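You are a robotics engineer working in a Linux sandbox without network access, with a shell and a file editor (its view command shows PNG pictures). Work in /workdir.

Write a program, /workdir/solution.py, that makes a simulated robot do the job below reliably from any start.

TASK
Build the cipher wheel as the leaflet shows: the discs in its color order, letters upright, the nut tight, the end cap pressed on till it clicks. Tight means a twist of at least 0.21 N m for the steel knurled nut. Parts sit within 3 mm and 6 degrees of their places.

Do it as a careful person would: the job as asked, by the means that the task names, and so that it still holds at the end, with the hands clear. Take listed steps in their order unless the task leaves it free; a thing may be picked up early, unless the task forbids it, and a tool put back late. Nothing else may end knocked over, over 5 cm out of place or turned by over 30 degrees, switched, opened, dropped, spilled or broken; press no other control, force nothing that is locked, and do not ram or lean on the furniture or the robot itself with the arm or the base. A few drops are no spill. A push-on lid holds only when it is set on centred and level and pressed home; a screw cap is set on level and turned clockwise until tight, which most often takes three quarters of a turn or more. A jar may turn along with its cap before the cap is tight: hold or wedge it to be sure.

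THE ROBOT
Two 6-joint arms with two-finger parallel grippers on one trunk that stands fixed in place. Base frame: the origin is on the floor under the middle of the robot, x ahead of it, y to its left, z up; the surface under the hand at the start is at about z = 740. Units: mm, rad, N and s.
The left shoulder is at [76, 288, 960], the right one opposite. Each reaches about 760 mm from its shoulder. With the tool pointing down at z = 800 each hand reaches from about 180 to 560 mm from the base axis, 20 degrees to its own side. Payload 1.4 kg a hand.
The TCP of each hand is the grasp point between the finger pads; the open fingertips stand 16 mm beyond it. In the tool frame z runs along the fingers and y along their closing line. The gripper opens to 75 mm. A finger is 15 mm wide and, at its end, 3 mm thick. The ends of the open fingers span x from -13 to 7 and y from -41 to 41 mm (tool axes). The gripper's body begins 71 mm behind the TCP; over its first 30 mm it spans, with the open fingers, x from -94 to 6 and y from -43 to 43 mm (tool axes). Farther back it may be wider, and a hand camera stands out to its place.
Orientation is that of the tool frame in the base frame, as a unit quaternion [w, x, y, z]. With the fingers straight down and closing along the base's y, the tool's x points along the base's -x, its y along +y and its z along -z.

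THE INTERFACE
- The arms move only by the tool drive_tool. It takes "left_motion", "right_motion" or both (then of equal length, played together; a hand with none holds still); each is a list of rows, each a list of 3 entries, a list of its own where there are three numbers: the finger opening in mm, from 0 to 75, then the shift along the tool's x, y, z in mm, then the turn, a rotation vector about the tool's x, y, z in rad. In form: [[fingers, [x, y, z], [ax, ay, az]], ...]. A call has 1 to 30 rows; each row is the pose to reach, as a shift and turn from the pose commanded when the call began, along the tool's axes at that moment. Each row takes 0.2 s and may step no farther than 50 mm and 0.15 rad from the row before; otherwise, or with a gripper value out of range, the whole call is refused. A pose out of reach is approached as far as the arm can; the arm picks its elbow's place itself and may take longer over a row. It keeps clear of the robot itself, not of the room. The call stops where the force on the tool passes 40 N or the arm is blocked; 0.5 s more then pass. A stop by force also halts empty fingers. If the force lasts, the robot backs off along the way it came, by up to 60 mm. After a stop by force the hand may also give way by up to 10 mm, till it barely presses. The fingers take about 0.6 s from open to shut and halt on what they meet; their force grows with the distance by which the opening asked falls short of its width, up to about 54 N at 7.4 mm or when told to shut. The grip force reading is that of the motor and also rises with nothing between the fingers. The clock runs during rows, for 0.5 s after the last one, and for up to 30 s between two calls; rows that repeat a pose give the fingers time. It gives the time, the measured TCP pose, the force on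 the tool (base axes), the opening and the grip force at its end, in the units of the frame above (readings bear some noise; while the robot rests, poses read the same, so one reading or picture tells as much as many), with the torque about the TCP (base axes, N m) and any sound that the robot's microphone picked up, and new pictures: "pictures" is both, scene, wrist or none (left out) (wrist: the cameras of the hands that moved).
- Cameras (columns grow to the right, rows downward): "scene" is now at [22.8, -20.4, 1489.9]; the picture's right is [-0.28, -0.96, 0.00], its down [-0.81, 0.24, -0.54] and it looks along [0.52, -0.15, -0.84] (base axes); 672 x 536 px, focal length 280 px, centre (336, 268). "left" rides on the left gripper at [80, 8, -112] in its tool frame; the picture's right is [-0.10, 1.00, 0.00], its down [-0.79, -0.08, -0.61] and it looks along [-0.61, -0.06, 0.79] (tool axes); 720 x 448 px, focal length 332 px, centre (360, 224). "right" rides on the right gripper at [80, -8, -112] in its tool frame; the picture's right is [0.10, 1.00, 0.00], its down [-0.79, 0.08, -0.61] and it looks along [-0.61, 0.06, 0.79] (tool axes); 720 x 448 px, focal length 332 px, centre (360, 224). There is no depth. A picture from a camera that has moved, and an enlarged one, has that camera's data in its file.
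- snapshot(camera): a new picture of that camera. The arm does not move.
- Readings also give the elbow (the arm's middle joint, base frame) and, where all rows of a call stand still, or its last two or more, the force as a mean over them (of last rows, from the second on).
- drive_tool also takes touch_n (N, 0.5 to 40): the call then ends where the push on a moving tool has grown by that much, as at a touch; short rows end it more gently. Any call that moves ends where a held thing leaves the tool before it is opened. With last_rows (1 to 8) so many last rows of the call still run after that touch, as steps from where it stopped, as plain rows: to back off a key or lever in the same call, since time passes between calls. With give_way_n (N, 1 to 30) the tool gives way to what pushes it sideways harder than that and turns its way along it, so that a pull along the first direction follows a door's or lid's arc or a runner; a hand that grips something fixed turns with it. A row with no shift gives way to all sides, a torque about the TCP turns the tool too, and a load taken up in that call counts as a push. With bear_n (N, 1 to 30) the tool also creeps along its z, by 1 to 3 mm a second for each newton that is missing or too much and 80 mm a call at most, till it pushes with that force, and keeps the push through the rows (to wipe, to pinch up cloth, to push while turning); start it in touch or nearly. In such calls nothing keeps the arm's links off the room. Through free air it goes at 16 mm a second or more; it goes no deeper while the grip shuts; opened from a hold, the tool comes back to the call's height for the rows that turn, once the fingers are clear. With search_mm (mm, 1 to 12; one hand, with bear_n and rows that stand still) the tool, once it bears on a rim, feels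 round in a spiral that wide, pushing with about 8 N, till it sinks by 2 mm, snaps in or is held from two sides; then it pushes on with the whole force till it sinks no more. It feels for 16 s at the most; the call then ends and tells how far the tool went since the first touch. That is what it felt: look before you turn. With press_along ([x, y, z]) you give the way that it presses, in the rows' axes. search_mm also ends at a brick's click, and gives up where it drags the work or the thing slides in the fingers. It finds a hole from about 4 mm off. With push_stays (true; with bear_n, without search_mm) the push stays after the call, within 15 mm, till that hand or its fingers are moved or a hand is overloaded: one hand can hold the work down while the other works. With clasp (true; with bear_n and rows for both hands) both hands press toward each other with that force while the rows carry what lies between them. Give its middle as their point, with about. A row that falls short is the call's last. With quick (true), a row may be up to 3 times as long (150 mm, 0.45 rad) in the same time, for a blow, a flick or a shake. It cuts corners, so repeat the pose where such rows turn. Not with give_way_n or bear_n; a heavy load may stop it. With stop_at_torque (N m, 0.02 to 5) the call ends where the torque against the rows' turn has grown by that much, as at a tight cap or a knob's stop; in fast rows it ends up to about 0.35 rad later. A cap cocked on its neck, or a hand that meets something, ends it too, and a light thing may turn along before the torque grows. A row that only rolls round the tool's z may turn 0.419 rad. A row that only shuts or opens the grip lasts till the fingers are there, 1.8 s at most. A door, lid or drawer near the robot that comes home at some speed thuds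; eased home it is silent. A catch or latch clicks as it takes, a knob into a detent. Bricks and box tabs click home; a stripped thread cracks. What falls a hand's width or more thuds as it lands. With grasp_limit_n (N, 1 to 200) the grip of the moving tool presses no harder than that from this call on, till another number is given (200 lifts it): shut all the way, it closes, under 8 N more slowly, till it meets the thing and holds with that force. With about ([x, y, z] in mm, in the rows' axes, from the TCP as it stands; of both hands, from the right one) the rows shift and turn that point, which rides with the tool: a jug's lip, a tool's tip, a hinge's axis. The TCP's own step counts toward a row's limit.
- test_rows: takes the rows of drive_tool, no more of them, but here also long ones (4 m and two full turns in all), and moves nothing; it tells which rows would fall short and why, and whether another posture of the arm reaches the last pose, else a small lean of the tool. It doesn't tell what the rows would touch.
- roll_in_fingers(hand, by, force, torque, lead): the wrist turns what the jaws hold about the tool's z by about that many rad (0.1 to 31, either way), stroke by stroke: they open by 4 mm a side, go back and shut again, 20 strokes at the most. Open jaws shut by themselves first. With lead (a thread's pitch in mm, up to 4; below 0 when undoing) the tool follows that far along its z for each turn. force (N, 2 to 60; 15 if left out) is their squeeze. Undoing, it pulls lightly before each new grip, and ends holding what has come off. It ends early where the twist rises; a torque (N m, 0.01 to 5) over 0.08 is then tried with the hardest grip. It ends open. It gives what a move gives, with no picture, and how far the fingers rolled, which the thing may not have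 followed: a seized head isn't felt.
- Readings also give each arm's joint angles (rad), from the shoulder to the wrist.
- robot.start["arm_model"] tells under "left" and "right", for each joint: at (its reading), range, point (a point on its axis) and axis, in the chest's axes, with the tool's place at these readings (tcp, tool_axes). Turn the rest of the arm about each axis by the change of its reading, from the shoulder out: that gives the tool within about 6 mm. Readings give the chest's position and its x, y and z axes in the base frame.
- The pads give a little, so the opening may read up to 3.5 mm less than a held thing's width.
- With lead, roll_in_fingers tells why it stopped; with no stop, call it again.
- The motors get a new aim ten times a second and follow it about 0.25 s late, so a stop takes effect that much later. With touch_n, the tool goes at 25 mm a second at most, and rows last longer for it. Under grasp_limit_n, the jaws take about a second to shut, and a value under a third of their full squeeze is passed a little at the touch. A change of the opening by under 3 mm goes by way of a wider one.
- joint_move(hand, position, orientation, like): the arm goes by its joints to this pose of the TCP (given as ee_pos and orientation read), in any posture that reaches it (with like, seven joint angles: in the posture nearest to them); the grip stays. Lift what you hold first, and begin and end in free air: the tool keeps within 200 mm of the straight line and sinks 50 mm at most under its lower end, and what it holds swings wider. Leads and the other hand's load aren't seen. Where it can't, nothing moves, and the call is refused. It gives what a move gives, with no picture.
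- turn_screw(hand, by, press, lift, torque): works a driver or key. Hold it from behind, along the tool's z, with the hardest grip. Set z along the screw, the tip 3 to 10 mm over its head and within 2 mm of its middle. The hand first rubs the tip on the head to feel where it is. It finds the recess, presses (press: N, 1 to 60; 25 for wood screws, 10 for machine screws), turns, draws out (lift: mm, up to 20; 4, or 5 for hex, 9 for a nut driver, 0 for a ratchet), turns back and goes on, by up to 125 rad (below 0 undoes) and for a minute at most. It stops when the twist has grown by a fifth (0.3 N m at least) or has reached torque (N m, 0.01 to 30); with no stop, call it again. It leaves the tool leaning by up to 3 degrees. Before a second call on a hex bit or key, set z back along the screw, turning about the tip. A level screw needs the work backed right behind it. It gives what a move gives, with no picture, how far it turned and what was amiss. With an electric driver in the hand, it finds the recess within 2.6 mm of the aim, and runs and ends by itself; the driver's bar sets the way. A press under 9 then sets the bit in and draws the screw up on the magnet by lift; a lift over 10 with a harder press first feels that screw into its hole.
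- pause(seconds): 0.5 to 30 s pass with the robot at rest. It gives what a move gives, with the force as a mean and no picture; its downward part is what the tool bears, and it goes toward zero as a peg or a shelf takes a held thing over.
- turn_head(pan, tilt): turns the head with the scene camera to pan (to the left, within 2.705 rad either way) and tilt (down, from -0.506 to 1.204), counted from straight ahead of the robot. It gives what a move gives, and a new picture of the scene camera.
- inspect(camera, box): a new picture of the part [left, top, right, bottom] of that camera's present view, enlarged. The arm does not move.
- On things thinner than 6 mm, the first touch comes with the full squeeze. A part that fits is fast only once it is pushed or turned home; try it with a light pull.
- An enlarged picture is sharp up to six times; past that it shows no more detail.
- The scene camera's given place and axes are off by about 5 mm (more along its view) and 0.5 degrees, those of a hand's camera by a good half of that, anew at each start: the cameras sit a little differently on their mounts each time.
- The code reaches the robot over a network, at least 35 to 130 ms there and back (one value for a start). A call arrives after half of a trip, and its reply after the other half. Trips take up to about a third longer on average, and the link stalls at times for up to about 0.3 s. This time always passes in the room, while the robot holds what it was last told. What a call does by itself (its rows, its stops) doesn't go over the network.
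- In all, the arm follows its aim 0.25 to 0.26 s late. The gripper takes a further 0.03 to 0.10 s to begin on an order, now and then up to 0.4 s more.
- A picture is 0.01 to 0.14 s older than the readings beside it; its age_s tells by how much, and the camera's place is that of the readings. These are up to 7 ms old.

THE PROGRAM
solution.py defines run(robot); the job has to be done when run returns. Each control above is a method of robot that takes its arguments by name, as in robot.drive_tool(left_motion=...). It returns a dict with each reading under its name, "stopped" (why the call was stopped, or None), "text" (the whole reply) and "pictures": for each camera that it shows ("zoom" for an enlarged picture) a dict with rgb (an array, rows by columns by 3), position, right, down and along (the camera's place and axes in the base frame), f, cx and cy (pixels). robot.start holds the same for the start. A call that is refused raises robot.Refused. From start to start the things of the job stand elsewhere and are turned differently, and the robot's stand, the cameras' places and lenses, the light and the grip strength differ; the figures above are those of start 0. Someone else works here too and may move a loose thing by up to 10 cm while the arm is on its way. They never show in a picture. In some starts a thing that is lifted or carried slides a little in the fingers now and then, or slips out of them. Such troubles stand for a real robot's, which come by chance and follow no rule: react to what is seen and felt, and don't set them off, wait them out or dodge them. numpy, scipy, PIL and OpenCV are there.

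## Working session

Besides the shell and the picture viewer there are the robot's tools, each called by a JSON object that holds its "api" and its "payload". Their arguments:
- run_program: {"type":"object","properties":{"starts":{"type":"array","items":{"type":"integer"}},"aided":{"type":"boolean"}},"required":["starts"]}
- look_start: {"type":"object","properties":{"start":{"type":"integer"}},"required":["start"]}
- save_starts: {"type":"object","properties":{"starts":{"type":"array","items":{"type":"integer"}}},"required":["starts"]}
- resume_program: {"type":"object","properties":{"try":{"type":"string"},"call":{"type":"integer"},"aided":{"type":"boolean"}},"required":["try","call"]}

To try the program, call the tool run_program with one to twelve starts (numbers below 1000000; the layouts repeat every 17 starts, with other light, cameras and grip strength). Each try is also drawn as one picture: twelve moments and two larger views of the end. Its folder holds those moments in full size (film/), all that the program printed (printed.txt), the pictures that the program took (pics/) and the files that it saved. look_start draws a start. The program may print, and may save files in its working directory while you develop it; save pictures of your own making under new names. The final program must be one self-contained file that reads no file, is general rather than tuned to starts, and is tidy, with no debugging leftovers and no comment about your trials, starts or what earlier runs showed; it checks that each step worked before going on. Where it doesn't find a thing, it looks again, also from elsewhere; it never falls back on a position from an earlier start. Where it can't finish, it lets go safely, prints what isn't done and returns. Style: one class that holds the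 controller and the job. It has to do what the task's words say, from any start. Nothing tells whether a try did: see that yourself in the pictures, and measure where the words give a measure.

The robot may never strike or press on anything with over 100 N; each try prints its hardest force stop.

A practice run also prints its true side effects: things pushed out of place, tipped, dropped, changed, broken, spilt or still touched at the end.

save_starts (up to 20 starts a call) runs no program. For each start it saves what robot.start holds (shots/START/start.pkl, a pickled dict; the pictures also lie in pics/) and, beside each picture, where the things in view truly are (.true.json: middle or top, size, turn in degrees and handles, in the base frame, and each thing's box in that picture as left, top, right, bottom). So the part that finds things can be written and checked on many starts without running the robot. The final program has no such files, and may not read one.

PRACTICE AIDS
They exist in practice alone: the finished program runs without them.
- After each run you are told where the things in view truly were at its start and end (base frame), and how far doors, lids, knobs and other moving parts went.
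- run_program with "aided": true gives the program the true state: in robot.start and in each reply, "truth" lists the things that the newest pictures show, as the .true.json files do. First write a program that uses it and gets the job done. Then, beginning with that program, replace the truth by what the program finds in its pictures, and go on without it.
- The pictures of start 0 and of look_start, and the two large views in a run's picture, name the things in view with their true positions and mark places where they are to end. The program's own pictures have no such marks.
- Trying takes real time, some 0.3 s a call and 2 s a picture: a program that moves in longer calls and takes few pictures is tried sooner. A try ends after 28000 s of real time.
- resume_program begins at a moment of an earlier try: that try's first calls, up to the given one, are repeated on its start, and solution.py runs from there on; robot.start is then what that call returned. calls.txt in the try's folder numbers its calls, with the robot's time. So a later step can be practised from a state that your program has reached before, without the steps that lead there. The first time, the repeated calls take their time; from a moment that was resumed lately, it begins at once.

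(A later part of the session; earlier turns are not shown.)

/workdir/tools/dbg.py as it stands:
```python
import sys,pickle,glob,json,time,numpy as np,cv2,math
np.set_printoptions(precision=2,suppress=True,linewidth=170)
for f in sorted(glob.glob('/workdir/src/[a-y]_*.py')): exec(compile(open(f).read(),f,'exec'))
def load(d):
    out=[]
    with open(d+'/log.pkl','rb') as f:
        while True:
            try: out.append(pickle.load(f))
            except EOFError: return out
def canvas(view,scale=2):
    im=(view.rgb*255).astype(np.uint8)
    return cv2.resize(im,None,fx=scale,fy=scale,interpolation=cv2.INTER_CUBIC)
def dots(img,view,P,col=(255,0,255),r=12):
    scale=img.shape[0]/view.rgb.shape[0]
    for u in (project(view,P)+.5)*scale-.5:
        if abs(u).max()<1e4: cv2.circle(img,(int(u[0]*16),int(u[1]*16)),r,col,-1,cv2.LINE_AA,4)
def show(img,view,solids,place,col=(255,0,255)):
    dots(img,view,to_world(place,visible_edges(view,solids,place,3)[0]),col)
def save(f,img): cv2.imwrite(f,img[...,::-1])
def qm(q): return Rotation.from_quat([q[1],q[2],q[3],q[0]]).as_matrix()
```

```bash
cd /workdir; cat view/mock.txt | grep -v built; cut -c1-200 runs/014_start22/log.txt; cut -c1-200 runs/014_start35/log.txt | tail -22
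```

```text
1 sim 314 calls 177 pics 75 cpu 19 site [358. 106.]->[358. 106.] blu:L5/1 yel:L5/0 red:L5/0 whi:L0/1 pur:L5/2 ora:L5/2 tea:L5/2 fir:L20/3 sec:L0/2 bri:L0/3 nut:L0/0 turn l0 200 end:L0/1 []
2 sim 416 calls 197 pics 81 cpu 24 site [548. -35.]->[430. -10.] whi:R15/5> foo:R25/3 blu:R15/1 yel:L15/2 red:L15/1 whi:R15/6 pur:L25/6 ora:L15/3 tea:L15/3 fir:R25/6 sec:R30/5 bri:R25/6 nut:L25/4 turn l10 200 end:L15/2 ['ready m44 c6', 'ready m17 c6', 'white disc m83 c-1']
3 sim 383 calls 247 pics 100 cpu 23 site [553.  46.]->[490. 150.] tea:L0/1> foo:L25/3 blu:L20/2 yel:L10/1 red:L15/2 whi:R15/2> whi:L10/1 pur:L10/2 ora:L20/9 tea:L10/3 fir:L15/3 sec:L15/3 bri:L10/3 nut:L15/1 turn l0 70 end:L10/1 []
4 sim 301 calls 170 pics 75 cpu 20 site [403. 101.]->[403. 101.] blu:L5/1 yel:L5/0 red:L5/0 whi:L10/1 pur:L5/2 ora:L5/2 tea:L5/2 fir:L25/6 sec:L20/3 bri:L10/11 nut:L0/0 turn l0 200 end:L0/1 []
6 sim 402 calls 186 pics 78 cpu 29 site [520.  -5.]->[450.   0.] foo:R25/3 blu:R15/2 yel:L15/2 red:L15/2 whi:L20/2 pur:L15/3 ora:R20/5 tea:L15/4 fir:R15/5 sec:R0/3 bri:L15/11 nut:L25/7 turn l10 200 end:L15/3 []
7 sim 388 calls 189 pics 80 cpu 21 site [472.   4.]->[460.   0.] foo:R15/4 blu:R20/2 yel:L20/2 red:L20/2 whi:L20/2 pur:L25/6 ora:R20/4 tea:R20/4 fir:R25/6 sec:R25/4 bri:R25/6 nut:L20/3 turn l20 160 end:L20/3 []
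8 sim 451 calls 209 pics 84 cpu 37 site [567. -45.]->[430. -30.] bri:R10/1> foo:R30/4 blu:R20/2 yel:L20/2 red:R5/2 whi:R0/90 pur:L30/6> pur:R10/2 ora:R5/59 tea:R20/4 fir:R25/5 sec:R30/6 bri:R5/3 nut:L20/2 turn r5 200 end:L20/3 ['white disc m20 c-26', 'white disc m39 c-23', 'orange disc m57 c-23', 'orange disc m8 c-15']
9 sim 400 calls 185 pics 78 cpu 20 site [477.   2.]->[420.   0.] foo:R15/2 blu:R10/1 yel:L10/1 red:L10/1 whi:R20/3 pur:L10/3 ora:L15/3 tea:L15/3 fir:R15/3 sec:R15/3 bri:L10/5 nut:L10/1 turn l5 200 end:L10/2 []
10 sim 414 calls 196 pics 80 cpu 30 site [485.  -5.]->[460.   0.] foo:R25/4 blu:R20/2 yel:L20/2 red:L20/2 whi:R20/3 pur:L20/4 ora:R20/5 tea:L20/4 fir:R25/7 sec:R15/3 bri:R20/6 nut:L25/4 turn l20 160 end:L20/3 []
11 sim 314 calls 173 pics 75 cpu 26 site [391. -45.]->[391. -45.] blu:R5/0 yel:R10/1 red:R10/1 whi:R5/1 pur:L15/3 ora:R5/3 tea:L15/4 fir:R0/1 sec:R0/3 bri:R0/3 nut:R0/0 turn r0 200 end:R0/3 []
12 sim 354 calls 222 pics 90 cpu 25 site [414.  14.]->[414.  14.] blu:L10/1 yel:L10/1 red:L10/1 whi:L10/1 pur:L10/2 ora:L10/3 tea:L10/3 fir:R15/4 sec:R0/2 bri:L10/4 nut:L10/1 turn l0 75 end:L10/1 []
13 sim 359 calls 198 pics 81 cpu 33 site [567.  57.]->[360. -70.] ora:R0/0> foo:L25/5 blu:R5/1 yel:L15/2 red:L15/1 whi:L25/4 pur:L15/3 ora:R5/3 tea:L15/4 fir:R20/5 sec:R30/5 bri:L15/5 nut:L15/1 turn r0 200 end:R0/2 []
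15 sim 389 calls 177 pics 75 cpu 23 site [437. -24.]->[437. -24.] blu:R10/1 yel:L20/2 red:R10/1 whi:R15/1 pur:R20/4 ora:R10/3 tea:L20/4 fir:R0/2 sec:R0/1 bri:R0/4 nut:R10/1 turn r5 199 end:L20/3 []
16 sim 386 calls 181 pics 77 cpu 19 site [458.   3.]->[458.   3.] blu:R20/2 yel:L20/2 red:L20/2 whi:R20/3 pur:L20/4 ora:L20/4 tea:L20/4 fir:R25/6 sec:R15/3 bri:R20/6 nut:R20/2 turn l15 160 end:L20/3 []
  0   0.0 == survey
  1   4.2      drive l 18  [189.2 401.5 950.1] gap 75.0 F [1.0, 1.0, -0.3] M [0.01, -0.01, -0.04]  
  2   5.4      drive l 3  [156.7 439.  948.9] gap 75.0 F [0.2, -0.6, -1.2] M [-0.03, 0.01, 0.02]  
  3   9.6      drive r 18  [ 202.3 -386.5  950.9] gap 75.2 F [0.0, -0.1, 1.7] M [-0.02, -0.01, -0.03]  
  4  11.0      drive r 4  [ 156.4 -438.   951.1] gap 75.2 F [0.2, 0.8, 1.2] M [-0.01, 0.01, 0.01]  
  7  12.1     search_table green 0.70@389,27 0.14@412,60 0.5s
  7  12.1     search_table green 0.69@389,27 0.15@632,-259 0.6s
  7  12.1     search_table grey 0.14@443,492 0.09@444,520 0.5s
  7  12.1     search_table grey 0.59@438,-134 0.11@336,-220 1.7s
  7  12.1     search_table maple 0.81@276,44 0.39@279,29 0.2s
  7  12.1     search_table maple 0.80@276,44 0.39@279,30 0.2s
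  7  12.1     search_table blue 0.15@580,520 0.1s
  7  12.1     search_table blue 0.84@358,-119 -0.01@333,-105 0.1s
  7  12.1     search_table yellow 0.81@490,291 0.04@480,309 0.1s
  7  12.1     search_table yellow 0.22@717,-339 0.18@717,-159 0.1s
  7  12.1     search_table red 0.76@331,161 0.14@315,486 0.1s
  7  12.1     search_table red 0.79@331,161 -0.01@335,140 0.1s
  7  12.1     search_table white 0.84@505,62 0.27@378,486 0.1s
  7  12.1     search_table white 0.82@505,62 0.32@653,-339 0.2s
  7  12.1     search_table purple 0.83@497,191 0.04@487,173 0.1s
  7  12.1     search_table purple  0.0s
  7  12.1     search_table orange 0.16@514,490 0.11@515,468 0.2s
  7  12.1     search_table orange 0.80@287,-93 0.23@507,-245 0.2s
  7  12.1     search_table teal 0.86@398,158 -0.01@390,131 0.1s
  7  12.1     search_table teal 0.85@398,157 0.21@607,-276 0.2s
  7  12.1     search_table steel 0.74@327,314 0.41@442,405 0.1s
  7  12.1     search_table steel 0.38@641,-347 0.37@648,-387 0.2s
  7  12.1     search_table white 0.80@359,243 0.44@445,410 0.2s
  7  12.1     search_table white 0.53@645,-347 0.27@649,-470 0.2s
  7  12.1 no state Can't pickle <class '<run_path>.Solid'>: import of module '<run_path>' failed
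  7  12.1 == get_ready
  7  12.1  - calibrate left
  8  23.9      drive l 17  [350.1  60.3 918.4] gap 75.0 F [-1.6, 1.1, -0.7] M [-0.03, 0.0, 0.02]  
  8  23.9     fit_fingertips q 0.85 [ 0.2  0.7 -2.9] 0.2s
  8  23.9     locate green m 0.74 q 0.83 d [  1.2 -10.8   2.5] yaw -2.7 lean [-1.9  0.5] 0.7s
  8  23.9     locate green m 0.66 q 0.78 d [-0.  -0.1 -0. ] yaw -0.1 lean [-1.8  0.6] 0.1s
  8  23.9     lean [0.6 1.8 2.8] shift [ 2.3  7.3 -0.8]
  8  23.9  - calibrate right
  9  28.9      drive l 16  [156.7 440.5 946.8] gap 75.0 F [-0.4, 0.1, -0.8] M [-0.02, 0.01, -0.01]  
 10  32.1      drive r 18  [ 145.6 -301.1  976.9] gap 75.2 F [0.3, -0.6, -1.7] M [-0.01, -0.03, 0.02]  ["right hand out of reach, approached as far as the arm can: row 5 (row 5: the arm would meet the
 11  33.1      drive r 2  [ 156.4 -305.9  970.9] gap 75.2 F [-0.3, 0.1, 0.5] M [0.0, -0.01, 0.0]  
 11  33.1     fit_fingertips q 0.75 [ 1.8 -2.3  0.4] 0.2s
 11  33.1     locate green m 0.65 q 0.77 d [-24.6  -0.   -8.7] yaw 3.3 lean [ 0.4 -3.1] 0.5s
 11  33.1     locate green m 0.50 q 0.75 d [-0.7 -0.2  1.3] yaw 0.3 lean [ 0.5 -4. ] 0.1s
 11  33.1     lean [-4.  -0.4 -3.7] shift [ 3.2 31.4 27.9]
 11  33.1     site [389.1  27.4 740. ] from [389.1  27.4 740. ] []
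 11  33.1 no state Can't pickle <class '<run_path>.Solid'>: import of module '<run_path>' failed
 11  33.1 == add blue disc
 11  33.1     plan right cost 2.1 tilt 20 take yaw -10 put yaw 45
 12  39.9      drive r 16  [ 352.8 -149.1  776.5] gap 66.0 F [0.1, 1.0, 0.6] M [-0.14, 0.02, 0.02]  
 12  39.9     locate blue m 0.14 q 0.08 d [20.4 18.   2.1] yaw 0.0 lean [-0.  0.] 0.2s
 12  39.9     search_table blue 0.32@392,-99 0.11@370,-86 0.1s
 12  39.9     locate blue m 0.34 q 0.24 d [-1.8  1.5  1.8] yaw 0.0 lean [0.  0.1] 0.1s
 12  39.9     locate blue m 0.33 q 0.22 d [ 6.6 -5.3  4.2] yaw 0.0 lean [-0.  0.] 0.1s
 12  39.9     plan right cost 5.1 tilt 25 take yaw -20 put yaw 45
 13  43.0      drive r 7  [ 379.3 -130.3  775.6] gap 66.1 F [0.1, 0.0, 0.0] M [-0.03, 0.03, 0.01]  
 13  43.0     locate blue m 0.40 q 0.31 d [-6.1 -0.7  3.8] yaw 0.0 lean [ 0. -0.] 0.2s
 13  43.0  - grasp right blue disc
 14  44.2      drive r 2  [ 380.8 -126.1  757.9] gap 66.1 F [-0.8, 1.1, 7.7] M [-0.24, 0.07, -0.05]  
 15  45.2      drive r 7 {'touch_n': 4} [ 381.7 -126.8  758. ] gap 66.1 F [0.6, 0.8, 2.4] M [-0.09, 0.03, -0.02] TOUCH row 2  
 16  46.3      drive r 7 {'touch_n': 8} [ 381.4 -126.3  758. ] gap 66.1 F [1.2, 1.1, 2.5] M [-0.09, 0.04, 0.0] TOUCH row 2  
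 16  46.3 !! grasp the fingers do not get down beside the blue disc
 16  46.3 == let_go
 17  54.2      drive r 18  [ 157.9 -439.9  949.3] gap 66.1 F [-0.2, 0.5, 0.2] M [-0.01, 0.01, -0.03]  
 17  54.2 END cpu 19
 12  38.0     fit_fingertips q 0.79 [ 3.7  1.8 -5.7] 0.2s
 12  38.0     locate green m 0.05 q 0.24 d [ 11.6 -28.1  -4.3] yaw -0.6 lean [ 0.8 -0.4] 0.1s
 12  38.0     locate green m 0.04 q 0.24 d [0.2 0.  0.2] yaw -0.4 lean [ 1.1 -0.4] 0.2s
 13  41.7      drive r 18  [ 129.6 -396.8  930.1] gap 75.2 F [0.0, -0.5, 0.9] M [-0.01, -0.02, 0.0]  ["right hand out of reach, approached as far as the arm can: row 5 (row 5: the arm would meet the r
 14  42.9      drive r 3  [ 174.7 -376.4  909.4] gap 75.2 F [-0.1, 0.9, 0.8] M [0.01, 0.05, 0.02]  
 14  42.9     fit_fingertips q 0.84 [ 3.7  1.8 -5.2] 0.2s
 14  42.9     locate green m 0.66 q 0.85 d [-30.4  11.6 -15.3] yaw 2.0 lean [2.9 0.3] 1.0s
 14  42.9     locate green m 0.62 q 0.83 d [ 0.1 -0.  -0. ] yaw 0.0 lean [3.1 0.3] 0.1s
 14  42.9     lean [ 0.2 -3.1 -2. ] shift [ 3.4 -6.2  4.1]
 14  42.9     site [364.3 107.  740. ] from [364.3 107.  740. ] []
 14  42.9 no state Can't pickle <class '<run_path>.Solid'>: import of module '<run_path>' failed
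 14  42.9 == add blue disc
 14  42.9     plan left cost 1.3 tilt 5 take yaw 0 put yaw -31
 15  46.6      drive r 14  [ 142.9 -384.2  913.2] gap 75.2 F [0.1, -0.3, 0.7] M [-0.02, 0.0, -0.03]  ["right hand out of reach, approached as far as the arm can: row 2 (row 2: the arm would meet the r
 16  50.0      drive l 18  [156.4 310.4 943.1] gap 66.1 F [-0.3, 0.3, 0.8] M [-0.03, 0.0, 0.02]  ["left hand out of reach, approached as far as the arm can: row 5 (row 5: the arm would meet the robot'
 17  51.0      drive l 2  [165.2 301.3 940.7] gap 66.1 F [0.7, 0.2, 1.0] M [-0.06, 0.02, -0.03]  
 17  51.0     locate blue m 0.00 q 0.00 d [0. 0. 0.] yaw 0.0 lean [0. 0.] 0.1s
 17  51.0     search_table blue  0.0s
 17  51.0 !! sight the blue disc is not where it was seen
 17  51.0 == let_go
 18  53.7      drive l 8  [155.8 439.8 948.1] gap 66.1 F [-0.2, -0.5, -0.6] M [0.01, 0.02, -0.01]  
 18  53.7 END cpu 20
```

```bash
cd /workdir && grep -v "drive" runs/014_start34/log.txt | cut -c1-170 | sed -n '14,125p'
```

```text
  5   8.2     search_table white 0.31@591,511 0.25@499,307 0.1s
  5   8.2     search_table white 0.87@426,-316 0.24@386,-407 0.1s
  5   8.2     search_table purple 0.81@532,18 -0.03@519,39 0.1s
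  5   8.2     search_table purple 0.82@532,18 -0.02@518,39 0.1s
  5   8.2     search_table orange 0.26@706,424 0.22@559,430 0.4s
  5   8.2     search_table orange 0.74@420,-183 0.27@575,-446 0.2s
  5   8.2     search_table teal 0.89@482,113 -0.01@457,103 0.1s
  5   8.2     search_table teal 0.90@482,113 -0.00@457,103 0.1s
  5   8.2     search_table steel 0.82@348,20 0.53@597,516 0.1s
  5   8.2     search_table steel 0.81@348,20 0.17@374,-389 0.1s
  5   8.2     search_table white 0.85@377,86 0.50@493,242 0.1s
  5   8.2     search_table white 0.85@377,86 0.46@509,-509 0.1s
  5   8.2 no state Can't pickle <class '<run_path>.Solid'>: import of module '<run_path>' failed
  5   8.2 == get_ready
  5   8.2  - calibrate left
  6  18.2     fit_fingertips q 0.67 [-2.2 -1.3 -1.3] 0.1s
  6  18.2     locate green m 0.63 q 0.71 d [-5.9  9.1 -3.4] yaw -0.6 lean [ 1.6 -0. ] 1.3s
  6  18.2     locate green m 0.57 q 0.65 d [-0.1  0.   0.1] yaw -0.0 lean [1.7 0.1] 0.1s
  6  18.2     lean [ 0.1 -1.7  0.6] shift [ -0.2 -10.5   0.3]
  6  18.2  - calibrate right
  8  27.4     fit_fingertips q 0.79 [-0.7  3.1 -4.1] 0.1s
  8  27.4     locate green m 0.60 q 0.73 d [-0.5 10.2  2.3] yaw 0.4 lean [-0.4  0.3] 0.8s
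  8  27.4     locate green m 0.59 q 0.73 d [ 0.2  0.  -0.2] yaw 0.3 lean [-0.1 -0.2] 0.1s
  8  27.4     lean [-0.2  0.1 -0.7] shift [ 0.1 -8.6 -1.8]
  8  27.4     site [430. -30. 740.] from [ 562.9 -119.8  740. ] ['red disc']
  8  27.4 == relay red disc
  8  27.4     plan right cost 0.0 tilt 0 take yaw 40 put yaw 10
  9  30.8     locate red m 0.63 q 0.76 d [-0.2  0.9  0.9] yaw 0.0 lean [ 0.  -0.2] 0.1s
  9  30.8  - grasp right red disc
 11  33.9     locate red m 0.59 q 0.68 d [-0.8  1.4 -0. ] yaw 0.0 lean [ 0.3 -0.1] 0.1s
 13  36.9  - put_down right
 15  42.6  - release right
 17  44.9     locate red m 0.69 q 0.85 d [-0.9 -0.3 -2.1] yaw -0.0 lean [0.4 0.2] 0.2s
 17  44.9     plan right cost 2.7 tilt 20 take yaw 17 put yaw 17
 18  47.9     locate green m 0.56 q 0.67 d [-0.   0.9  2.4] yaw 0.0 lean [0.1 0.1] 0.3s
 18  47.9  - grasp right foot
 20  50.6     locate green m 0.55 q 0.64 d [ 0.4 -1.7 -0.4] yaw -0.2 lean [0.1 0. ] 0.2s
 22  53.6  - put_down right
 24  58.7  - release right
 26  61.3     locate green m 0.63 q 0.78 d [0.8 1.2 0.9] yaw 0.6 lean [ 0.1 -0.4] 0.4s
 26  61.3 no state Can't pickle <class '<run_path>.Solid'>: import of module '<run_path>' failed
 26  61.3 == add blue disc
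 26  61.3     plan right cost 1.3 tilt 5 take yaw 60 put yaw 118
 27  66.5     locate blue m 0.75 q 0.87 d [ 0.3 -1.8 -3.2] yaw -0.0 lean [0.2 0.5] 0.1s
 27  66.5  - grasp right blue disc
 29  69.6     locate blue m 0.62 q 0.72 d [-0.1  1.1  0.4] yaw -0.0 lean [0.  0.6] 0.1s
 32  78.6  - line_up right blue disc
 32  78.6     fit_held  m 0.49 q 0.66 d [-0.5 -1.4 -1.2] rot [ 0.5  0.4 -0. ] 0.2s
 32  78.6     locate green m 0.67 q 0.82 d [2.  2.3 3.1] yaw 0.1 lean [-0.1 -0.6] 0.3s
 32  78.6     OVER est [  0.1  -0.2 159.5] true [  0.  -1. 160.] tilt 1 ERR [-0.   0.9 -0.5]
 33  80.3     fit_held  m 0.51 q 0.66 d [-0.4 -1.5 -0.8] rot [ 0.7  0.4 -0. ] 0.2s
 33  80.3     locate green m 0.68 q 0.84 d [0.1 0.1 0.1] yaw -0.1 lean [-0.1  0.1] 0.2s
 33  80.3     OVER est [  1.2   0.  145.6] true [  1.  -1. 146.] tilt 1 ERR [ 0.1  1.1 -0.4]
 34  81.7     fit_held  m 0.48 q 0.64 d [-0.3 -2.  -1.1] rot [ 0.8  0.2 -0. ] 0.2s
 34  81.7     locate green m 0.67 q 0.80 d [-0.2  1.   0.6] yaw 0.1 lean [-0.1 -0. ] 0.2s
 34  81.7     OVER est [ -0.2  -0.7 143.6] true [  0.  -1. 144.] tilt 1 ERR [-0.3  0.3 -0.4]
 35  83.1     fit_held  m 0.53 q 0.67 d [-0.4 -1.5 -1.1] rot [ 0.5  0.5 -0. ] 0.2s
 35  83.1     locate green m 0.71 q 0.85 d [-0.4 -0.1 -0.3] yaw -0.0 lean [ 0.1 -0. ] 0.2s
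 35  83.1     OVER est [  0.3   0.4 147.9] true [  0.   0. 148.] tilt 1 ERR [ 0.3  0.4 -0.1]
 35  83.1  - lower_in right blue disc
 36  87.7  - release right
 38  89.8     locate green m 0.59 q 0.77 d [ 0.7 -0.6  0.9] yaw -0.2 lean [-0.3  0.5] 0.3s
 38  89.8     showing 0.63 0.0s
 38  89.8 no state Can't pickle <class '<run_path>.Solid'>: import of module '<run_path>' failed
 38  89.8 == add yellow disc
 38  89.8     plan left cost 2.5 tilt 20 take yaw -20 put yaw -42
 41 102.5     locate yellow m 0.76 q 0.87 d [ 0.1 -2.8  1.1] yaw -0.0 lean [0.3 0.1] 0.2s
 41 102.5  - grasp left yellow disc
 43 105.6     locate yellow m 0.51 q 0.76 d [0.6 0.2 0.3] yaw -0.0 lean [0.2 0.3] 0.1s
 46 113.1  - line_up left yellow disc
 46 113.1     fit_held  m 0.34 q 0.71 d [-1.1  0.2 -1.2] rot [ 0.1 -0.1 -0. ] 0.2s
 46 113.1     locate green m 0.56 q 0.79 d [-0.6 -3.   1.1] yaw 0.2 lean [0.1 0. ] 0.3s
 46 113.1     OVER est [ -0.2   3.8 159.2] true [ -1.   4. 160.] tilt 0 ERR [ 0.8 -0.2 -0.8]
 47 114.8     fit_held  m 0.33 q 0.72 d [-1.2  0.3 -1.3] rot [ 0.1 -0.  -0.1] 0.2s
 47 114.8     locate green m 0.55 q 0.79 d [-0.5  0.1 -0.2] yaw 0.0 lean [ 0.1 -0.1] 0.2s
 47 114.8     OVER est [  0.5  -0.7 149.5] true [  0.   0. 150.] tilt 0 ERR [ 0.4 -0.7 -0.5]
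 47 114.8  - lower_in left yellow disc
 48 119.2  - release left
 50 121.5     locate green m 0.51 q 0.74 d [ 0.2 -0.4  0.4] yaw 0.1 lean [ 0.2 -0.1] 0.2s
 50 121.5     showing 0.76 0.0s
 50 121.5 no state Can't pickle <class '<run_path>.Solid'>: import of module '<run_path>' failed
 50 121.5 == add red disc
 50 121.5     plan right cost 1.0 tilt 10 take yaw 11 put yaw 38
 52 130.5     locate red m 0.65 q 0.73 d [-0.1 -0.2 -4.6] yaw -0.0 lean [0.4 0.1] 0.2s
 52 130.5  - grasp right red disc
 54 133.5     locate red m 0.52 q 0.54 d [ 0.9 -1.   0.1] yaw -0.0 lean [0.4 0.3] 0.2s
 57 141.6  - line_up right red disc
 57 141.6     fit_held  m 0.40 q 0.61 d [-0.8 -0.3 -1.1] rot [ 0.5  0.2 -0.1] 0.2s
 57 141.6     locate green m 0.60 q 0.83 d [-1.8  1.4  3.6] yaw -0.1 lean [0.7 0.2] 0.3s
 57 141.6     OVER est [ -0.2  -2.8 157.3] true [  0.  -3. 158.] tilt 1 ERR [-0.3  0.2 -0.7]
 58 143.3     fit_held  m 0.44 q 0.64 d [-0.8 -0.2 -1.1] rot [ 0.6  0.3 -0.1] 0.2s
 58 143.3     locate green m 0.62 q 0.83 d [-0.4  0.7 -0.1] yaw 0.0 lean [-0.  -0.1] 0.3s
 58 143.3     OVER est [  1.1  -0.2 147.6] true [  1.   0. 148.] tilt 1 ERR [ 0.  -0.2 -0.4]
 59 144.9     fit_held  m 0.36 q 0.62 d [-0.9 -0.  -1.4] rot [ 0.6  0.2 -0.1] 0.2s
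 59 144.9     locate green m 0.60 q 0.80 d [-0.1  0.1  0.3] yaw 0.0 lean [ 0. -0.] 0.2s
 59 144.9     OVER est [  0.2   0.1 146. ] true [  0.   0. 147.] tilt 1 ERR [ 0.1  0.2 -1. ]
 59 144.9  - lower_in right red disc
 60 149.1  - release right
 62 151.4     locate green m 0.56 q 0.74 d [0.1 0.1 0.3] yaw -0.1 lean [-0.2 -0.1] 0.2s
 62 151.4     showing 0.60 0.0s
 62 151.4 no state Can't pickle <class '<run_path>.Solid'>: import of module '<run_path>' failed
 62 151.4 == add white disc
 62 151.4     plan right cost 6.6 tilt 25 take yaw -80 put yaw 38
 64 159.3     locate white m 0.80 q 0.90 d [-2.4  0.6 -3.3] yaw -0.0 lean [0.2 0.1] 0.2s
 64 159.3  - grasp right white disc
 66 162.5     locate white m 0.73 q 0.88 d [ 0.   0.6 -0. ] yaw -0.0 lean [0.3 0.4] 0.2s
 70 175.3  - line_up right white disc
 70 175.3     fit_held SLID m 0.50 q 0.73 d [-2.1 -0.3 -0.6] rot [ 0.1 -0.6 -0. ] 0.2s
 70 175.3     locate green m 0.52 q 0.78 d [ 1.7 -2.4  3.4] yaw -0.4 lean [0.1 0.2] 0.3s
 70 175.3     OVER est [  0.1   2.9 159.4] true [  1.   3. 160.] tilt 1 ERR [-1.  -0.1 -0.6]
 71 177.1     fit_held  m 0.46 q 0.70 d [0.1 0.2 0.1] rot [ 0.  0. -0.] 0.1s
 71 177.1     locate green m 0.54 q 0.73 d [-0.3  0.  -0.4] yaw -0.0 lean [-0.1 -0.1] 0.2s
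```

```bash
cd /workdir && grep -h "out of reach" runs/014*/log.txt | cut -c1-60,100-330; python3 - <<'E'
exec(open('/workdir/tools/dbg.py').read())
for n,name,r,kw in load('runs/014_start22'):
    if n==10: print([l for l in r['text'].split('\n') if 'reach' in l], r['right_joint angles'])
    if n in(9,): print(r['right_joint angles'],r['right_ee_pos'])
E
sed -n '/add first post/,$p' runs/014_start34/log.txt | cut -c1-170 | head -70
```

```text
 10  32.1      drive r 18  [ 145.6 -301.1  976.9] gap 75.2 F2]  ["right hand out of reach, approached as far as the arm can: row 5 (row 5: the arm would meet the robot's body; short by 23.0 mm and 0.07 rad)"]
  9  32.0      drive r 18  [ 140.5 -357.5  952.5] gap 75.2 F  ["right hand out of reach, approached as far as the arm can: row 3 (row 3: the arm would meet the robot's body; short by 8.0 mm and 0.017 rad)"]
 11  36.5      drive r 18  [ 147.4 -352.2  946.9] gap 75.2 F]  ["right hand out of reach, approached as far as the arm can: row 2 (row 2: the arm would meet the robot's body; short by 5.0 mm and 0.017 rad)"]
 13  41.7      drive r 18  [ 129.6 -396.8  930.1] gap 75.2 F  ["right hand out of reach, approached as far as the arm can: row 5 (row 5: the arm would meet the robot's body; short by 21.0 mm and 0.017 rad)"]
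 15  46.6      drive r 14  [ 142.9 -384.2  913.2] gap 75.2 F  ["right hand out of reach, approached as far as the arm can: row 2 (row 2: the arm would meet the robot's body; short by 19.0 mm and 0.052 rad)"]
 16  50.0      drive l 18  [156.4 310.4 943.1] gap 66.1 F [-left hand out of reach, approached as far as the arm can: row 5 (row 5: the arm would meet the robot's body; short by 33.0 mm and 0.035 rad)"]
[-0.958, -0.225, 0.0, 2.138, 1.227, 1.573, 0.0] [156.3, -438.0, 951.1]
["right hand out of reach, approached as far as the arm can: row 5 (row 5: the arm would meet the robot's body; short by 23.0 mm and 0.07 rad)"] [-0.188, -0.576, 0.0, 2.244, 1.473, 1.567, 0.33]
114 271.9 == add first post
114 271.9     plan right cost 1.8 tilt 5 take yaw 7 put yaw -42
115 276.1      drive l 16  [156.8 438.  949.3] gap 62.6 F [-0.9, 0.1, -0.1] M [-0.04, -0.01, 0.0]  
116 281.3      drive r 17  [ 503.7 -254.2  889.3] gap 30.1 F [-2.3, -0.5, 0.1] M [0.01, 0.0, -0.03]  
116 281.3     locate grey m 0.62 q 0.74 d [ 0.3 -1.5 -3.4] yaw -0.1 lean [-0.3  0.6] 0.3s
116 281.3  - grasp right first post
117 282.4      drive r 1  [ 503.9 -255.6  877.7] gap 30.1 F [0.8, -0.4, 0.0] M [0.03, 0.02, -0.06]  
118 284.8      drive r 9 {'touch_n': 4} [ 504.4 -255.7  837.3] gap 30.1 F [0.6, -0.5, -0.2] M [0.03, 0.02, 0.0]  
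118 284.8     locate grey m 0.62 q 0.73 d [-0.1 -0.4  0. ] yaw -0.1 lean [-0.4  0.7] 0.2s
119 286.2      drive r 2  [ 504.2 -256.2  840.3] gap 13.1 F [-1.0, 0.1, -0.1] M [0.01, 0.0, 0.0]  
120 287.4      drive r 3  [ 504.5 -256.   868.4] gap 13.1 F [-0.2, -0.5, -0.9] M [0.02, 0.0, 0.01]  
121 292.8      drive r 13  [453.8 -51.6 869.7] gap 13.1 F [0.8, 0.5, -0.9] M [0.02, -0.02, -0.01]  
121 292.8  - line_up right first post
121 292.8     fit_held  m 0.21 q 0.40 d [-0.9 -1.5 -0.2] rot [ 0.3 -0.5 -0. ] 0.2s
121 292.8     locate green m 0.59 q 0.75 d [-1.9  0.4  3.6] yaw -0.2 lean [-0.  0.] 0.4s
121 292.8     OVER est [ 1.4 -3.  32.4] true [ 0.3 -2.2 33. ] tilt 1 ERR [ 1.4 -0.3 -0.6]
122 294.6      drive r 3  [452.5 -47.7 861.6] gap 13.0 F [-0.6, -0.7, -0.6] M [0.01, -0.01, 0.03]  
122 294.6     fit_held  m 0.12 q 0.35 d [-2.4 -1.4  0. ] rot [ 0.2 -1.5 -0. ] 0.2s
122 294.6     locate green m 0.57 q 0.78 d [-1.4  1.5 -0.5] yaw 0.1 lean [0. 0.] 0.2s
122 294.6     OVER est [ 2.8 -1.5 24.7] true [ 0.3  0.8 26. ] tilt 0 ERR [ 1.9 -1.4 -1.3]
123 296.0      drive r 2  [449.5 -47.1 858.6] gap 13.0 F [2.1, 0.5, -1.0] M [0.01, -0.01, 0.03]  
123 296.0     fit_held  m 0.11 q 0.30 d [-0.5 -0.2 -0.2] rot [-0.3 -0.3  0. ] 0.2s
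123 296.0     locate green m 0.55 q 0.80 d [0.3 0.2 0.8] yaw 0.0 lean [-0.1 -0.1] 0.2s
123 296.0     OVER est [-1.5  0.9 21. ] true [-2.7  0.8 22. ] tilt 1 ERR [ 1.4  0.1 -1. ]
124 297.3      drive r 2  [451.2 -46.9 859.9] gap 13.0 F [-0.9, -1.0, -1.3] M [0.02, -0.01, -0.01]  
124 297.3     fit_held SLID m 0.21 q 0.39 d [ 7.2  3.5 -0.9] rot [-2.   3.7  0.3] 0.1s
124 297.3     locate green m 0.63 q 0.82 d [ 0.  -0.9 -0.6] yaw -0.1 lean [0.1 0.1] 0.2s
124 297.3     OVER est [-2.6 10.  23. ] true [-1.7  1.8 24. ] tilt 0 ERR [ 0.6  4.4 -1. ]
125 299.1      drive r 4  [451.7 -50.5 861.4] gap 13.0 F [-0.9, -0.5, -1.1] M [0.05, 0.02, 0.02]  
125 299.1     fit_held SLID m 0.08 q 0.29 d [-1.6 -1.9 -0.8] rot [ 0.8 -1.1 -0.1] 0.1s
125 299.1     locate green m 0.54 q 0.73 d [-0.6  0.9  0.1] yaw 5.3 lean [ 0.1 -0. ] 0.2s
125 299.1     OVER est [-1.1 -6.5 25.4] true [ 1.3 -5.2 25. ] tilt 4 ERR [-2.8 -0.   0.4]
126 300.4      drive r 2  [452.3 -44.  860.8] gap 13.0 F [-2.8, -2.5, -0.3] M [0.03, 0.01, 0.02]  
126 300.4     fit_held  m 0.21 q 0.42 d [ 2.3 -2.6 -0.2] rot [ 1.3  1.4 -0.3] 0.1s
126 300.4     locate green m 0.60 q 0.85 d [-0.3 -0.3 -0.3] yaw -5.2 lean [0.1 0. ] 0.2s
126 300.4     OVER est [-1.4  2.7 25.1] true [ 1.3  1.8 25. ] tilt 4 ERR [-1.4  2.2  0.1]
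127 301.7      drive r 2  [453.5 -45.  861. ] gap 13.0 F [-1.3, -1.1, -1.7] M [0.0, 0.01, -0.02]  
127 301.7  - lower_in right first post
128 303.0      drive r 5 {'touch_n': 5} [452.5 -45.6 853.6] gap 13.0 F [-1.5, -0.9, -1.0] M [0.01, 0.01, 0.02] TOUCH row 4  
129 304.1      drive r 4 {'touch_n': 9} [452.5 -45.7 853.4] gap 13.0 F [-1.7, -0.6, -1.2] M [0.01, 0.03, 0.03] TOUCH row 2  
130 321.4      drive r 3 {'search_mm': 5} [448.2 -47.8 851.2] gap 13.0 F [-0.7, 0.1, 5.6] M [0.03, -0.07, 0.03]  ['the right tool went since the first touch: [-2.3, -2.7,
131 322.5      drive r 3 {'touch_n': 9} [449.  -47.2 852.7] gap 13.0 F [-1.5, -1.3, -1.7] M [-0.01, 0.03, -0.01] TOUCH row 3  
132 323.5      drive r 2  [448.4 -46.9 858.8] gap 13.0 F [-0.4, -0.2, -2.4] M [0.03, -0.03, 0.0]  
133 325.3      drive r 4  [452.3 -49.3 872.1] gap 13.0 F [-1.2, -0.9, -0.3] M [0.03, 0.04, 0.0]  
133 325.3  - line_up right first post
133 325.3     fit_held SLID m 0.22 q 0.38 d [ 4.8  2.1 -1.7] rot [-1.4  2.3  0.2] 0.1s
133 325.3     locate green m 0.52 q 0.85 d [ 1.8 -1.8  0.2] yaw -0.2 lean [-0.1  0. ] 0.2s
133 325.3     OVER est [ 0.7  6.8 37.2] true [ 1.3 -1.2 36. ] tilt 4 ERR [-1.8  5.5  1.2]
134 326.8      drive r 3  [453.4 -52.4 857.1] gap 13.0 F [-1.8, -1.7, -1.4] M [0.02, 0.01, 0.04]  
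134 326.8     fit_held  m 0.08 q 0.27 d [-1.1 -0.2  0.2] rot [-0.  -0.7 -0. ] 0.1s
134 326.8     locate green m 0.54 q 0.75 d [-1.   1.  -0.1] yaw 4.0 lean [-0.  0.] 0.2s
134 326.8     OVER est [-0.2 -4.4 22.2] true [ 3.3 -7.2 21. ] tilt 6 ERR [-4.1  3.1  1.2]
135 328.1      drive r 2  [453.5 -47.4 857.8] gap 13.0 F [-1.4, -0.9, -1.1] M [-0.02, 0.0, 0.0]  
135 328.1     fit_held  m 0.18 q 0.32 d [ 0.2 -0.3  0. ] rot [ 0.3  0.1 -0. ] 0.1s
135 328.1     locate green m 0.56 q 0.87 d [-0.5  0.8  0. ] yaw -3.7 lean [ 0.2 -0. ] 0.2s
135 328.1     OVER est [ 0.9  2.5 22.9] true [ 3.3 -2.2 22. ] tilt 6 ERR [-2.3  4.8  0.9]
136 329.4      drive r 2  [452.5 -49.8 855.9] gap 13.0 F [1.7, 0.8, -0.1] M [0.04, 0.0, -0.01]  
136 329.4     fit_held  m 0.20 q 0.44 d [-3.4  3.8  0.2] rot [-2.2 -2.   0.4] 0.1s
136 329.4     locate green m 0.57 q 0.85 d [ 1.1 -1.1  0.4] yaw -0.2 lean [-0.  -0.1] 0.2s
136 329.4     OVER est [ 3.9  1.8 21. ] true [ 1.3 -4.2 19. ] tilt 6 ERR [-0.1  5.9  2. ]
137 330.7      drive r 2  [448.3 -51.4 856.6] gap 13.0 F [1.9, 1.6, -1.3] M [0.0, 0.02, 0.0]  
137 330.7     fit_held SLID m 0.15 q 0.32 d [-7.1 -1.3 -6. ] rot [-0.1  2.1 -0.1] 0.1s
137 330.7     locate green m 0.53 q 0.83 d [0.2 0.7 0.2] yaw 0.1 lean [-0.2 -0. ] 0.2s
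137 330.7     OVER est [-1.9 -6.  28.3] true [-2.7 -6.2 20. ] tilt 6 ERR [ 2.7 -0.9  8.3]
138 332.2      drive r 3  [449.7 -46.2 852.3] gap 13.0 F [-1.7, -0.7, 1.5] M [-0.06, 0.02, 0.0]  
138 332.2     fit_held SLID m 0.07 q 0.23 d [-2.9  0.8 -0.6] rot [-0.5 -1.2  0.1] 0.1s
138 332.2     locate green m 0.62 q 0.86 d [-1.1  0.5 -0.7] yaw 0.9 lean [0.2 0.2] 0.2s
138 332.2     OVER est [ 3.2 -2.9 25.8] true [-0.7 -2.2 17. ] tilt 6 ERR [ 4.2 -1.7  8.8]
139 333.6      drive r 2  [448.2 -44.3 852.4] gap 13.0 F [0.7, -0.7, 2.3] M [-0.03, 0.0, 0.0]  
139 333.6  - lower_in right first post
```

```bash
cd /workdir && sed -n '/add first post/,$p' runs/014_start31/log.txt | cut -c1-170 | head -50; grep -h "OVER" runs/014_start3[14]/log.txt | grep -o "ERR.*" | tr -d '[]' | awk '{print $2,$3,$4}' | head -50 | paste -sd'|'
```

```text
112 264.1 == add first post
112 264.1     plan right cost 5.2 tilt 20 take yaw -4 put yaw -21
113 268.6      drive r 14  [ 565.1 -265.9  892.6] gap 29.7 F [-1.2, 0.0, -0.2] M [-0.01, -0.02, -0.01]  
113 268.6     locate grey m 0.52 q 0.61 d [ 4.8 -3.3 -1.7] yaw 0.0 lean [-1.3  0.3] 0.4s
113 268.6  - grasp right first post
114 270.2      drive r 2  [ 567.6 -269.5  876.1] gap 29.7 F [-3.6, 0.5, 0.3] M [0.0, 0.0, -0.01]  
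115 272.4      drive r 8 {'touch_n': 4} [ 567.6 -269.1  838.1] gap 29.7 F [0.0, -0.3, -0.1] M [-0.01, 0.01, -0.01]  
115 272.4     locate grey m 0.52 q 0.60 d [-0.5 -0.8 -0.4] yaw -0.1 lean [-1.4  0.3] 0.4s
116 274.0      drive r 2  [ 567.3 -270.5  839.3] gap 13.4 F [-1.0, -0.3, -0.1] M [0.0, 0.01, -0.04]  
117 275.3      drive r 3  [ 565.3 -270.1  867.3] gap 13.4 F [-2.2, -0.9, -2.0] M [-0.02, -0.02, 0.0]  
118 281.0      drive r 10  [462.1 -65.  869.6] gap 13.4 F [0.8, -0.2, -0.4] M [0.03, 0.03, -0.02]  
118 281.0  - line_up right first post
118 281.0     fit_held SLID m 0.19 q 0.29 d [-8.3  0.1  5.2] rot [-0.2 -4.7  0.1] 0.2s
118 281.0     locate green m 0.40 q 0.76 d [ 1.7 -0.4  1.9] yaw -0.1 lean [-0.3  0.3] 0.2s
118 281.0     OVER est [ 8.8 -2.1 32.3] true [-1.6  1.7 36. ] tilt 0 ERR [ 6.5 -2.8 -3.7]
119 282.8      drive r 4  [463.1 -64.9 860.4] gap 13.4 F [-2.2, -0.6, -1.4] M [0.01, -0.02, -0.03]  
119 282.8     fit_held  m 0.09 q 0.28 d [-0.3  0.3  0.1] rot [-0.3 -0.2  0.1] 0.1s
119 282.8     locate green m 0.41 q 0.74 d [-0.1 -0.6  0.2] yaw -0.0 lean [-0.   0.2] 0.2s
119 282.8     OVER est [ 4.   0.5 22.1] true [-3.6  2.7 26. ] tilt 4 ERR [ 6.9 -2.6 -3.9]
120 284.2      drive r 2  [458.3 -65.8 859. ] gap 13.4 F [1.7, -0.1, -1.7] M [-0.03, -0.01, -0.03]  
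120 284.2     fit_held  m 0.09 q 0.28 d [ 1.1 -0.2 -0.1] rot [-0.1  0.7  0.1] 0.1s
120 284.2     locate green m 0.48 q 0.79 d [-0.5  1.2  0.3] yaw 0.2 lean [-0.1 -0. ] 0.2s
120 284.2     OVER est [-2.3 -2.2 20.1] true [-7.6 -0.3 24. ] tilt 4 ERR [ 5.8 -2.2 -3.9]
121 285.5      drive r 2  [460.6 -63.8 863.7] gap 13.4 F [-1.4, -0.9, -1.1] M [0.02, 0.01, 0.01]  
121 285.5     fit_held SLID m 0.13 q 0.32 d [-7.2 -0.5  1. ] rot [ 0.3 -3.5 -0.1] 0.1s
121 285.5     locate green m 0.43 q 0.77 d [-0.7  0.4 -0.3] yaw 0.1 lean [0.1 0. ] 0.2s
121 285.5     OVER est [ 8.6 -3.6 26.3] true [-4.6  1.7 29. ] tilt 4 ERR [10.  -4.  -2.7]
122 287.2      drive r 4  [462.2 -63.1 860.4] gap 13.4 F [-2.0, -1.7, -1.0] M [0.0, -0.05, 0.02]  
122 287.2     fit_held SLID m 0.16 q 0.31 d [-9.5  0.9  1.7] rot [-0.6 -6.1  0. ] 0.2s
122 287.2     locate green m 0.50 q 0.77 d [-0.3 -0.5 -0. ] yaw -0.1 lean [ 0.2 -0.1] 0.2s
122 287.2     OVER est [15.6 -3.5 23. ] true [-4.6  3.7 26. ] tilt 6 ERR [13.6 -5.1 -3. ]
123 289.2      drive r 5  [466.6 -65.1 861.1] gap 13.4 F [0.1, -1.4, -1.5] M [-0.08, -0.18, -0.02]  
123 289.2     fit_held SLID m 0.21 q 0.38 d [ 5.1 -0.  -3.1] rot [-0.   1.4  0. ] 0.1s
123 289.2     locate green m 0.56 q 0.80 d [-3.6  0.6  0.9] yaw 0.2 lean [0.4 0.3] 0.2s
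123 289.2     OVER est [ 9.5 -1.  24. ] true [-1.6  1.7 26. ] tilt 12 ERR [10.2 -3.2 -2. ]
124 290.7      drive r 3  [462.7 -64.1 860.7] gap 13.4 F [4.8, -0.6, 0.0] M [-0.05, -0.26, -0.04]  
124 290.7  - lower_in right first post
125 292.1      drive r 5 {'touch_n': 5} [464.3 -64.6 851.8] gap 13.4 F [-1.8, -2.1, -0.7] M [-0.02, 0.02, 0.0] TOUCH row 5  
126 293.3      drive r 3 {'touch_n': 9} [463.5 -64.9 851.6] gap 13.4 F [-2.0, -0.4, -0.6] M [0.04, -0.02, 0.03] TOUCH row 3  
127 310.2      drive r 3 {'search_mm': 5} [461.7 -60.2 850.3] gap 13.4 F [-1.4, -2.6, 7.3] M [-0.2, -0.02, 0.03]  ['the right tool went since the first touch: [-1.2, 3.3,
128 311.3      drive r 3 {'touch_n': 9} [462.3 -61.6 851.3] gap 13.4 F [-1.5, -0.7, 1.1] M [-0.03, -0.01, 0.02] TOUCH row 3  
129 312.2      drive r 2  [462.8 -61.  860.8] gap 13.4 F [-1.9, -0.8, -1.0] M [0.01, -0.02, 0.02]  
130 314.0      drive r 4  [464.6 -63.5 871.2] gap 13.4 F [-0.4, -1.8, -2.5] M [-0.03, -0.09, -0.01]  
130 314.0  - line_up right first post
130 314.0     fit_held  m 0.27 q 0.41 d [ 3.6  0.5 -0.1] rot [-0.3  2.1  0.1] 0.1s
130 314.0     locate green m 0.51 q 0.77 d [ 1.8 -0.1 -0.2] yaw -0.2 lean [-0.5 -0.1] 0.2s
130 314.0     OVER est [ 3.7  1.4 33.7] true [-2.6  2.7 36. ] tilt 9 ERR [ 7.  -2.  -2.3]
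131 315.6      drive r 3  [462.6 -64.  860.3] gap 13.4 F [3.8, 0.2, -1.4] M [0.01, -0.13, -0.01]  
131 315.6     fit_held SLID m 0.21 q 0.38 d [-3.7 -0.3 -2.9] rot [-0.  -2.6  0. ] 0.1s
131 315.6     locate green m 0.54 q 0.78 d [-0.8 -0.   0.2] yaw 0.1 lean [0.2 0. ] 0.2s
-0.8 -0.5 1.1|-0.4 0.1 -0.6|-0.4 0.2 -1.|0.2 0.1 -0.7|-0.1 0.2 -0.8|-0.5 0.1 -0.4|-0.2 0.1 -0.3|-0.9 0.9 -0.4|0.1 -0.9 -0.2|0.4 -0.4 -0.3|0.1 -0.7 -0.2|0.2 -0.5 -0.8|-0.1 0. -0.1|-0.4 -0.8 -1.2|-0.3 -0.6 -0.7|0.2 -0.9 0.1|-0.6 -0.4 -0.9|-0.3 -0.2 -0.6|-0.5 -0.3 -0.6|6.5 -2.8 -3.7|6.9 -2.6 -3.9|5.8 -2.2 -3.9|10. -4. -2.7|13.6 -5.1 -3.|10.2 -3.2 -2.|7. -2. -2.3|9.1 -2.8 1.5|8.9 -3.3 0.9|3. 0.5 1.1|13.7 -5.9 6.8|16.4 -7. 12.5|13.8 -6.5 10.3|-0. 0.9 -0.5|0.1 1.1 -0.4|-0.3 0.3 -0.4|0.3 0.4 -0.1|0.8 -0.2 -0.8|0.4 -0.7 -0.5|-0.3 0.2 -0.7|0. -0.2 -0.4|0.1 0.2 -1.|-1. -0.1 -0.6|-0.8 -0.2 0.2|-0.3 -0.4 -0.8|-0.9 -0.2 -0.|0.2 0.8 -1.|0.2 0.5 -0.5|-0.1 0.1 -1.1|-0.6 0.2 -0.2|-0.7 0. -0.7
```

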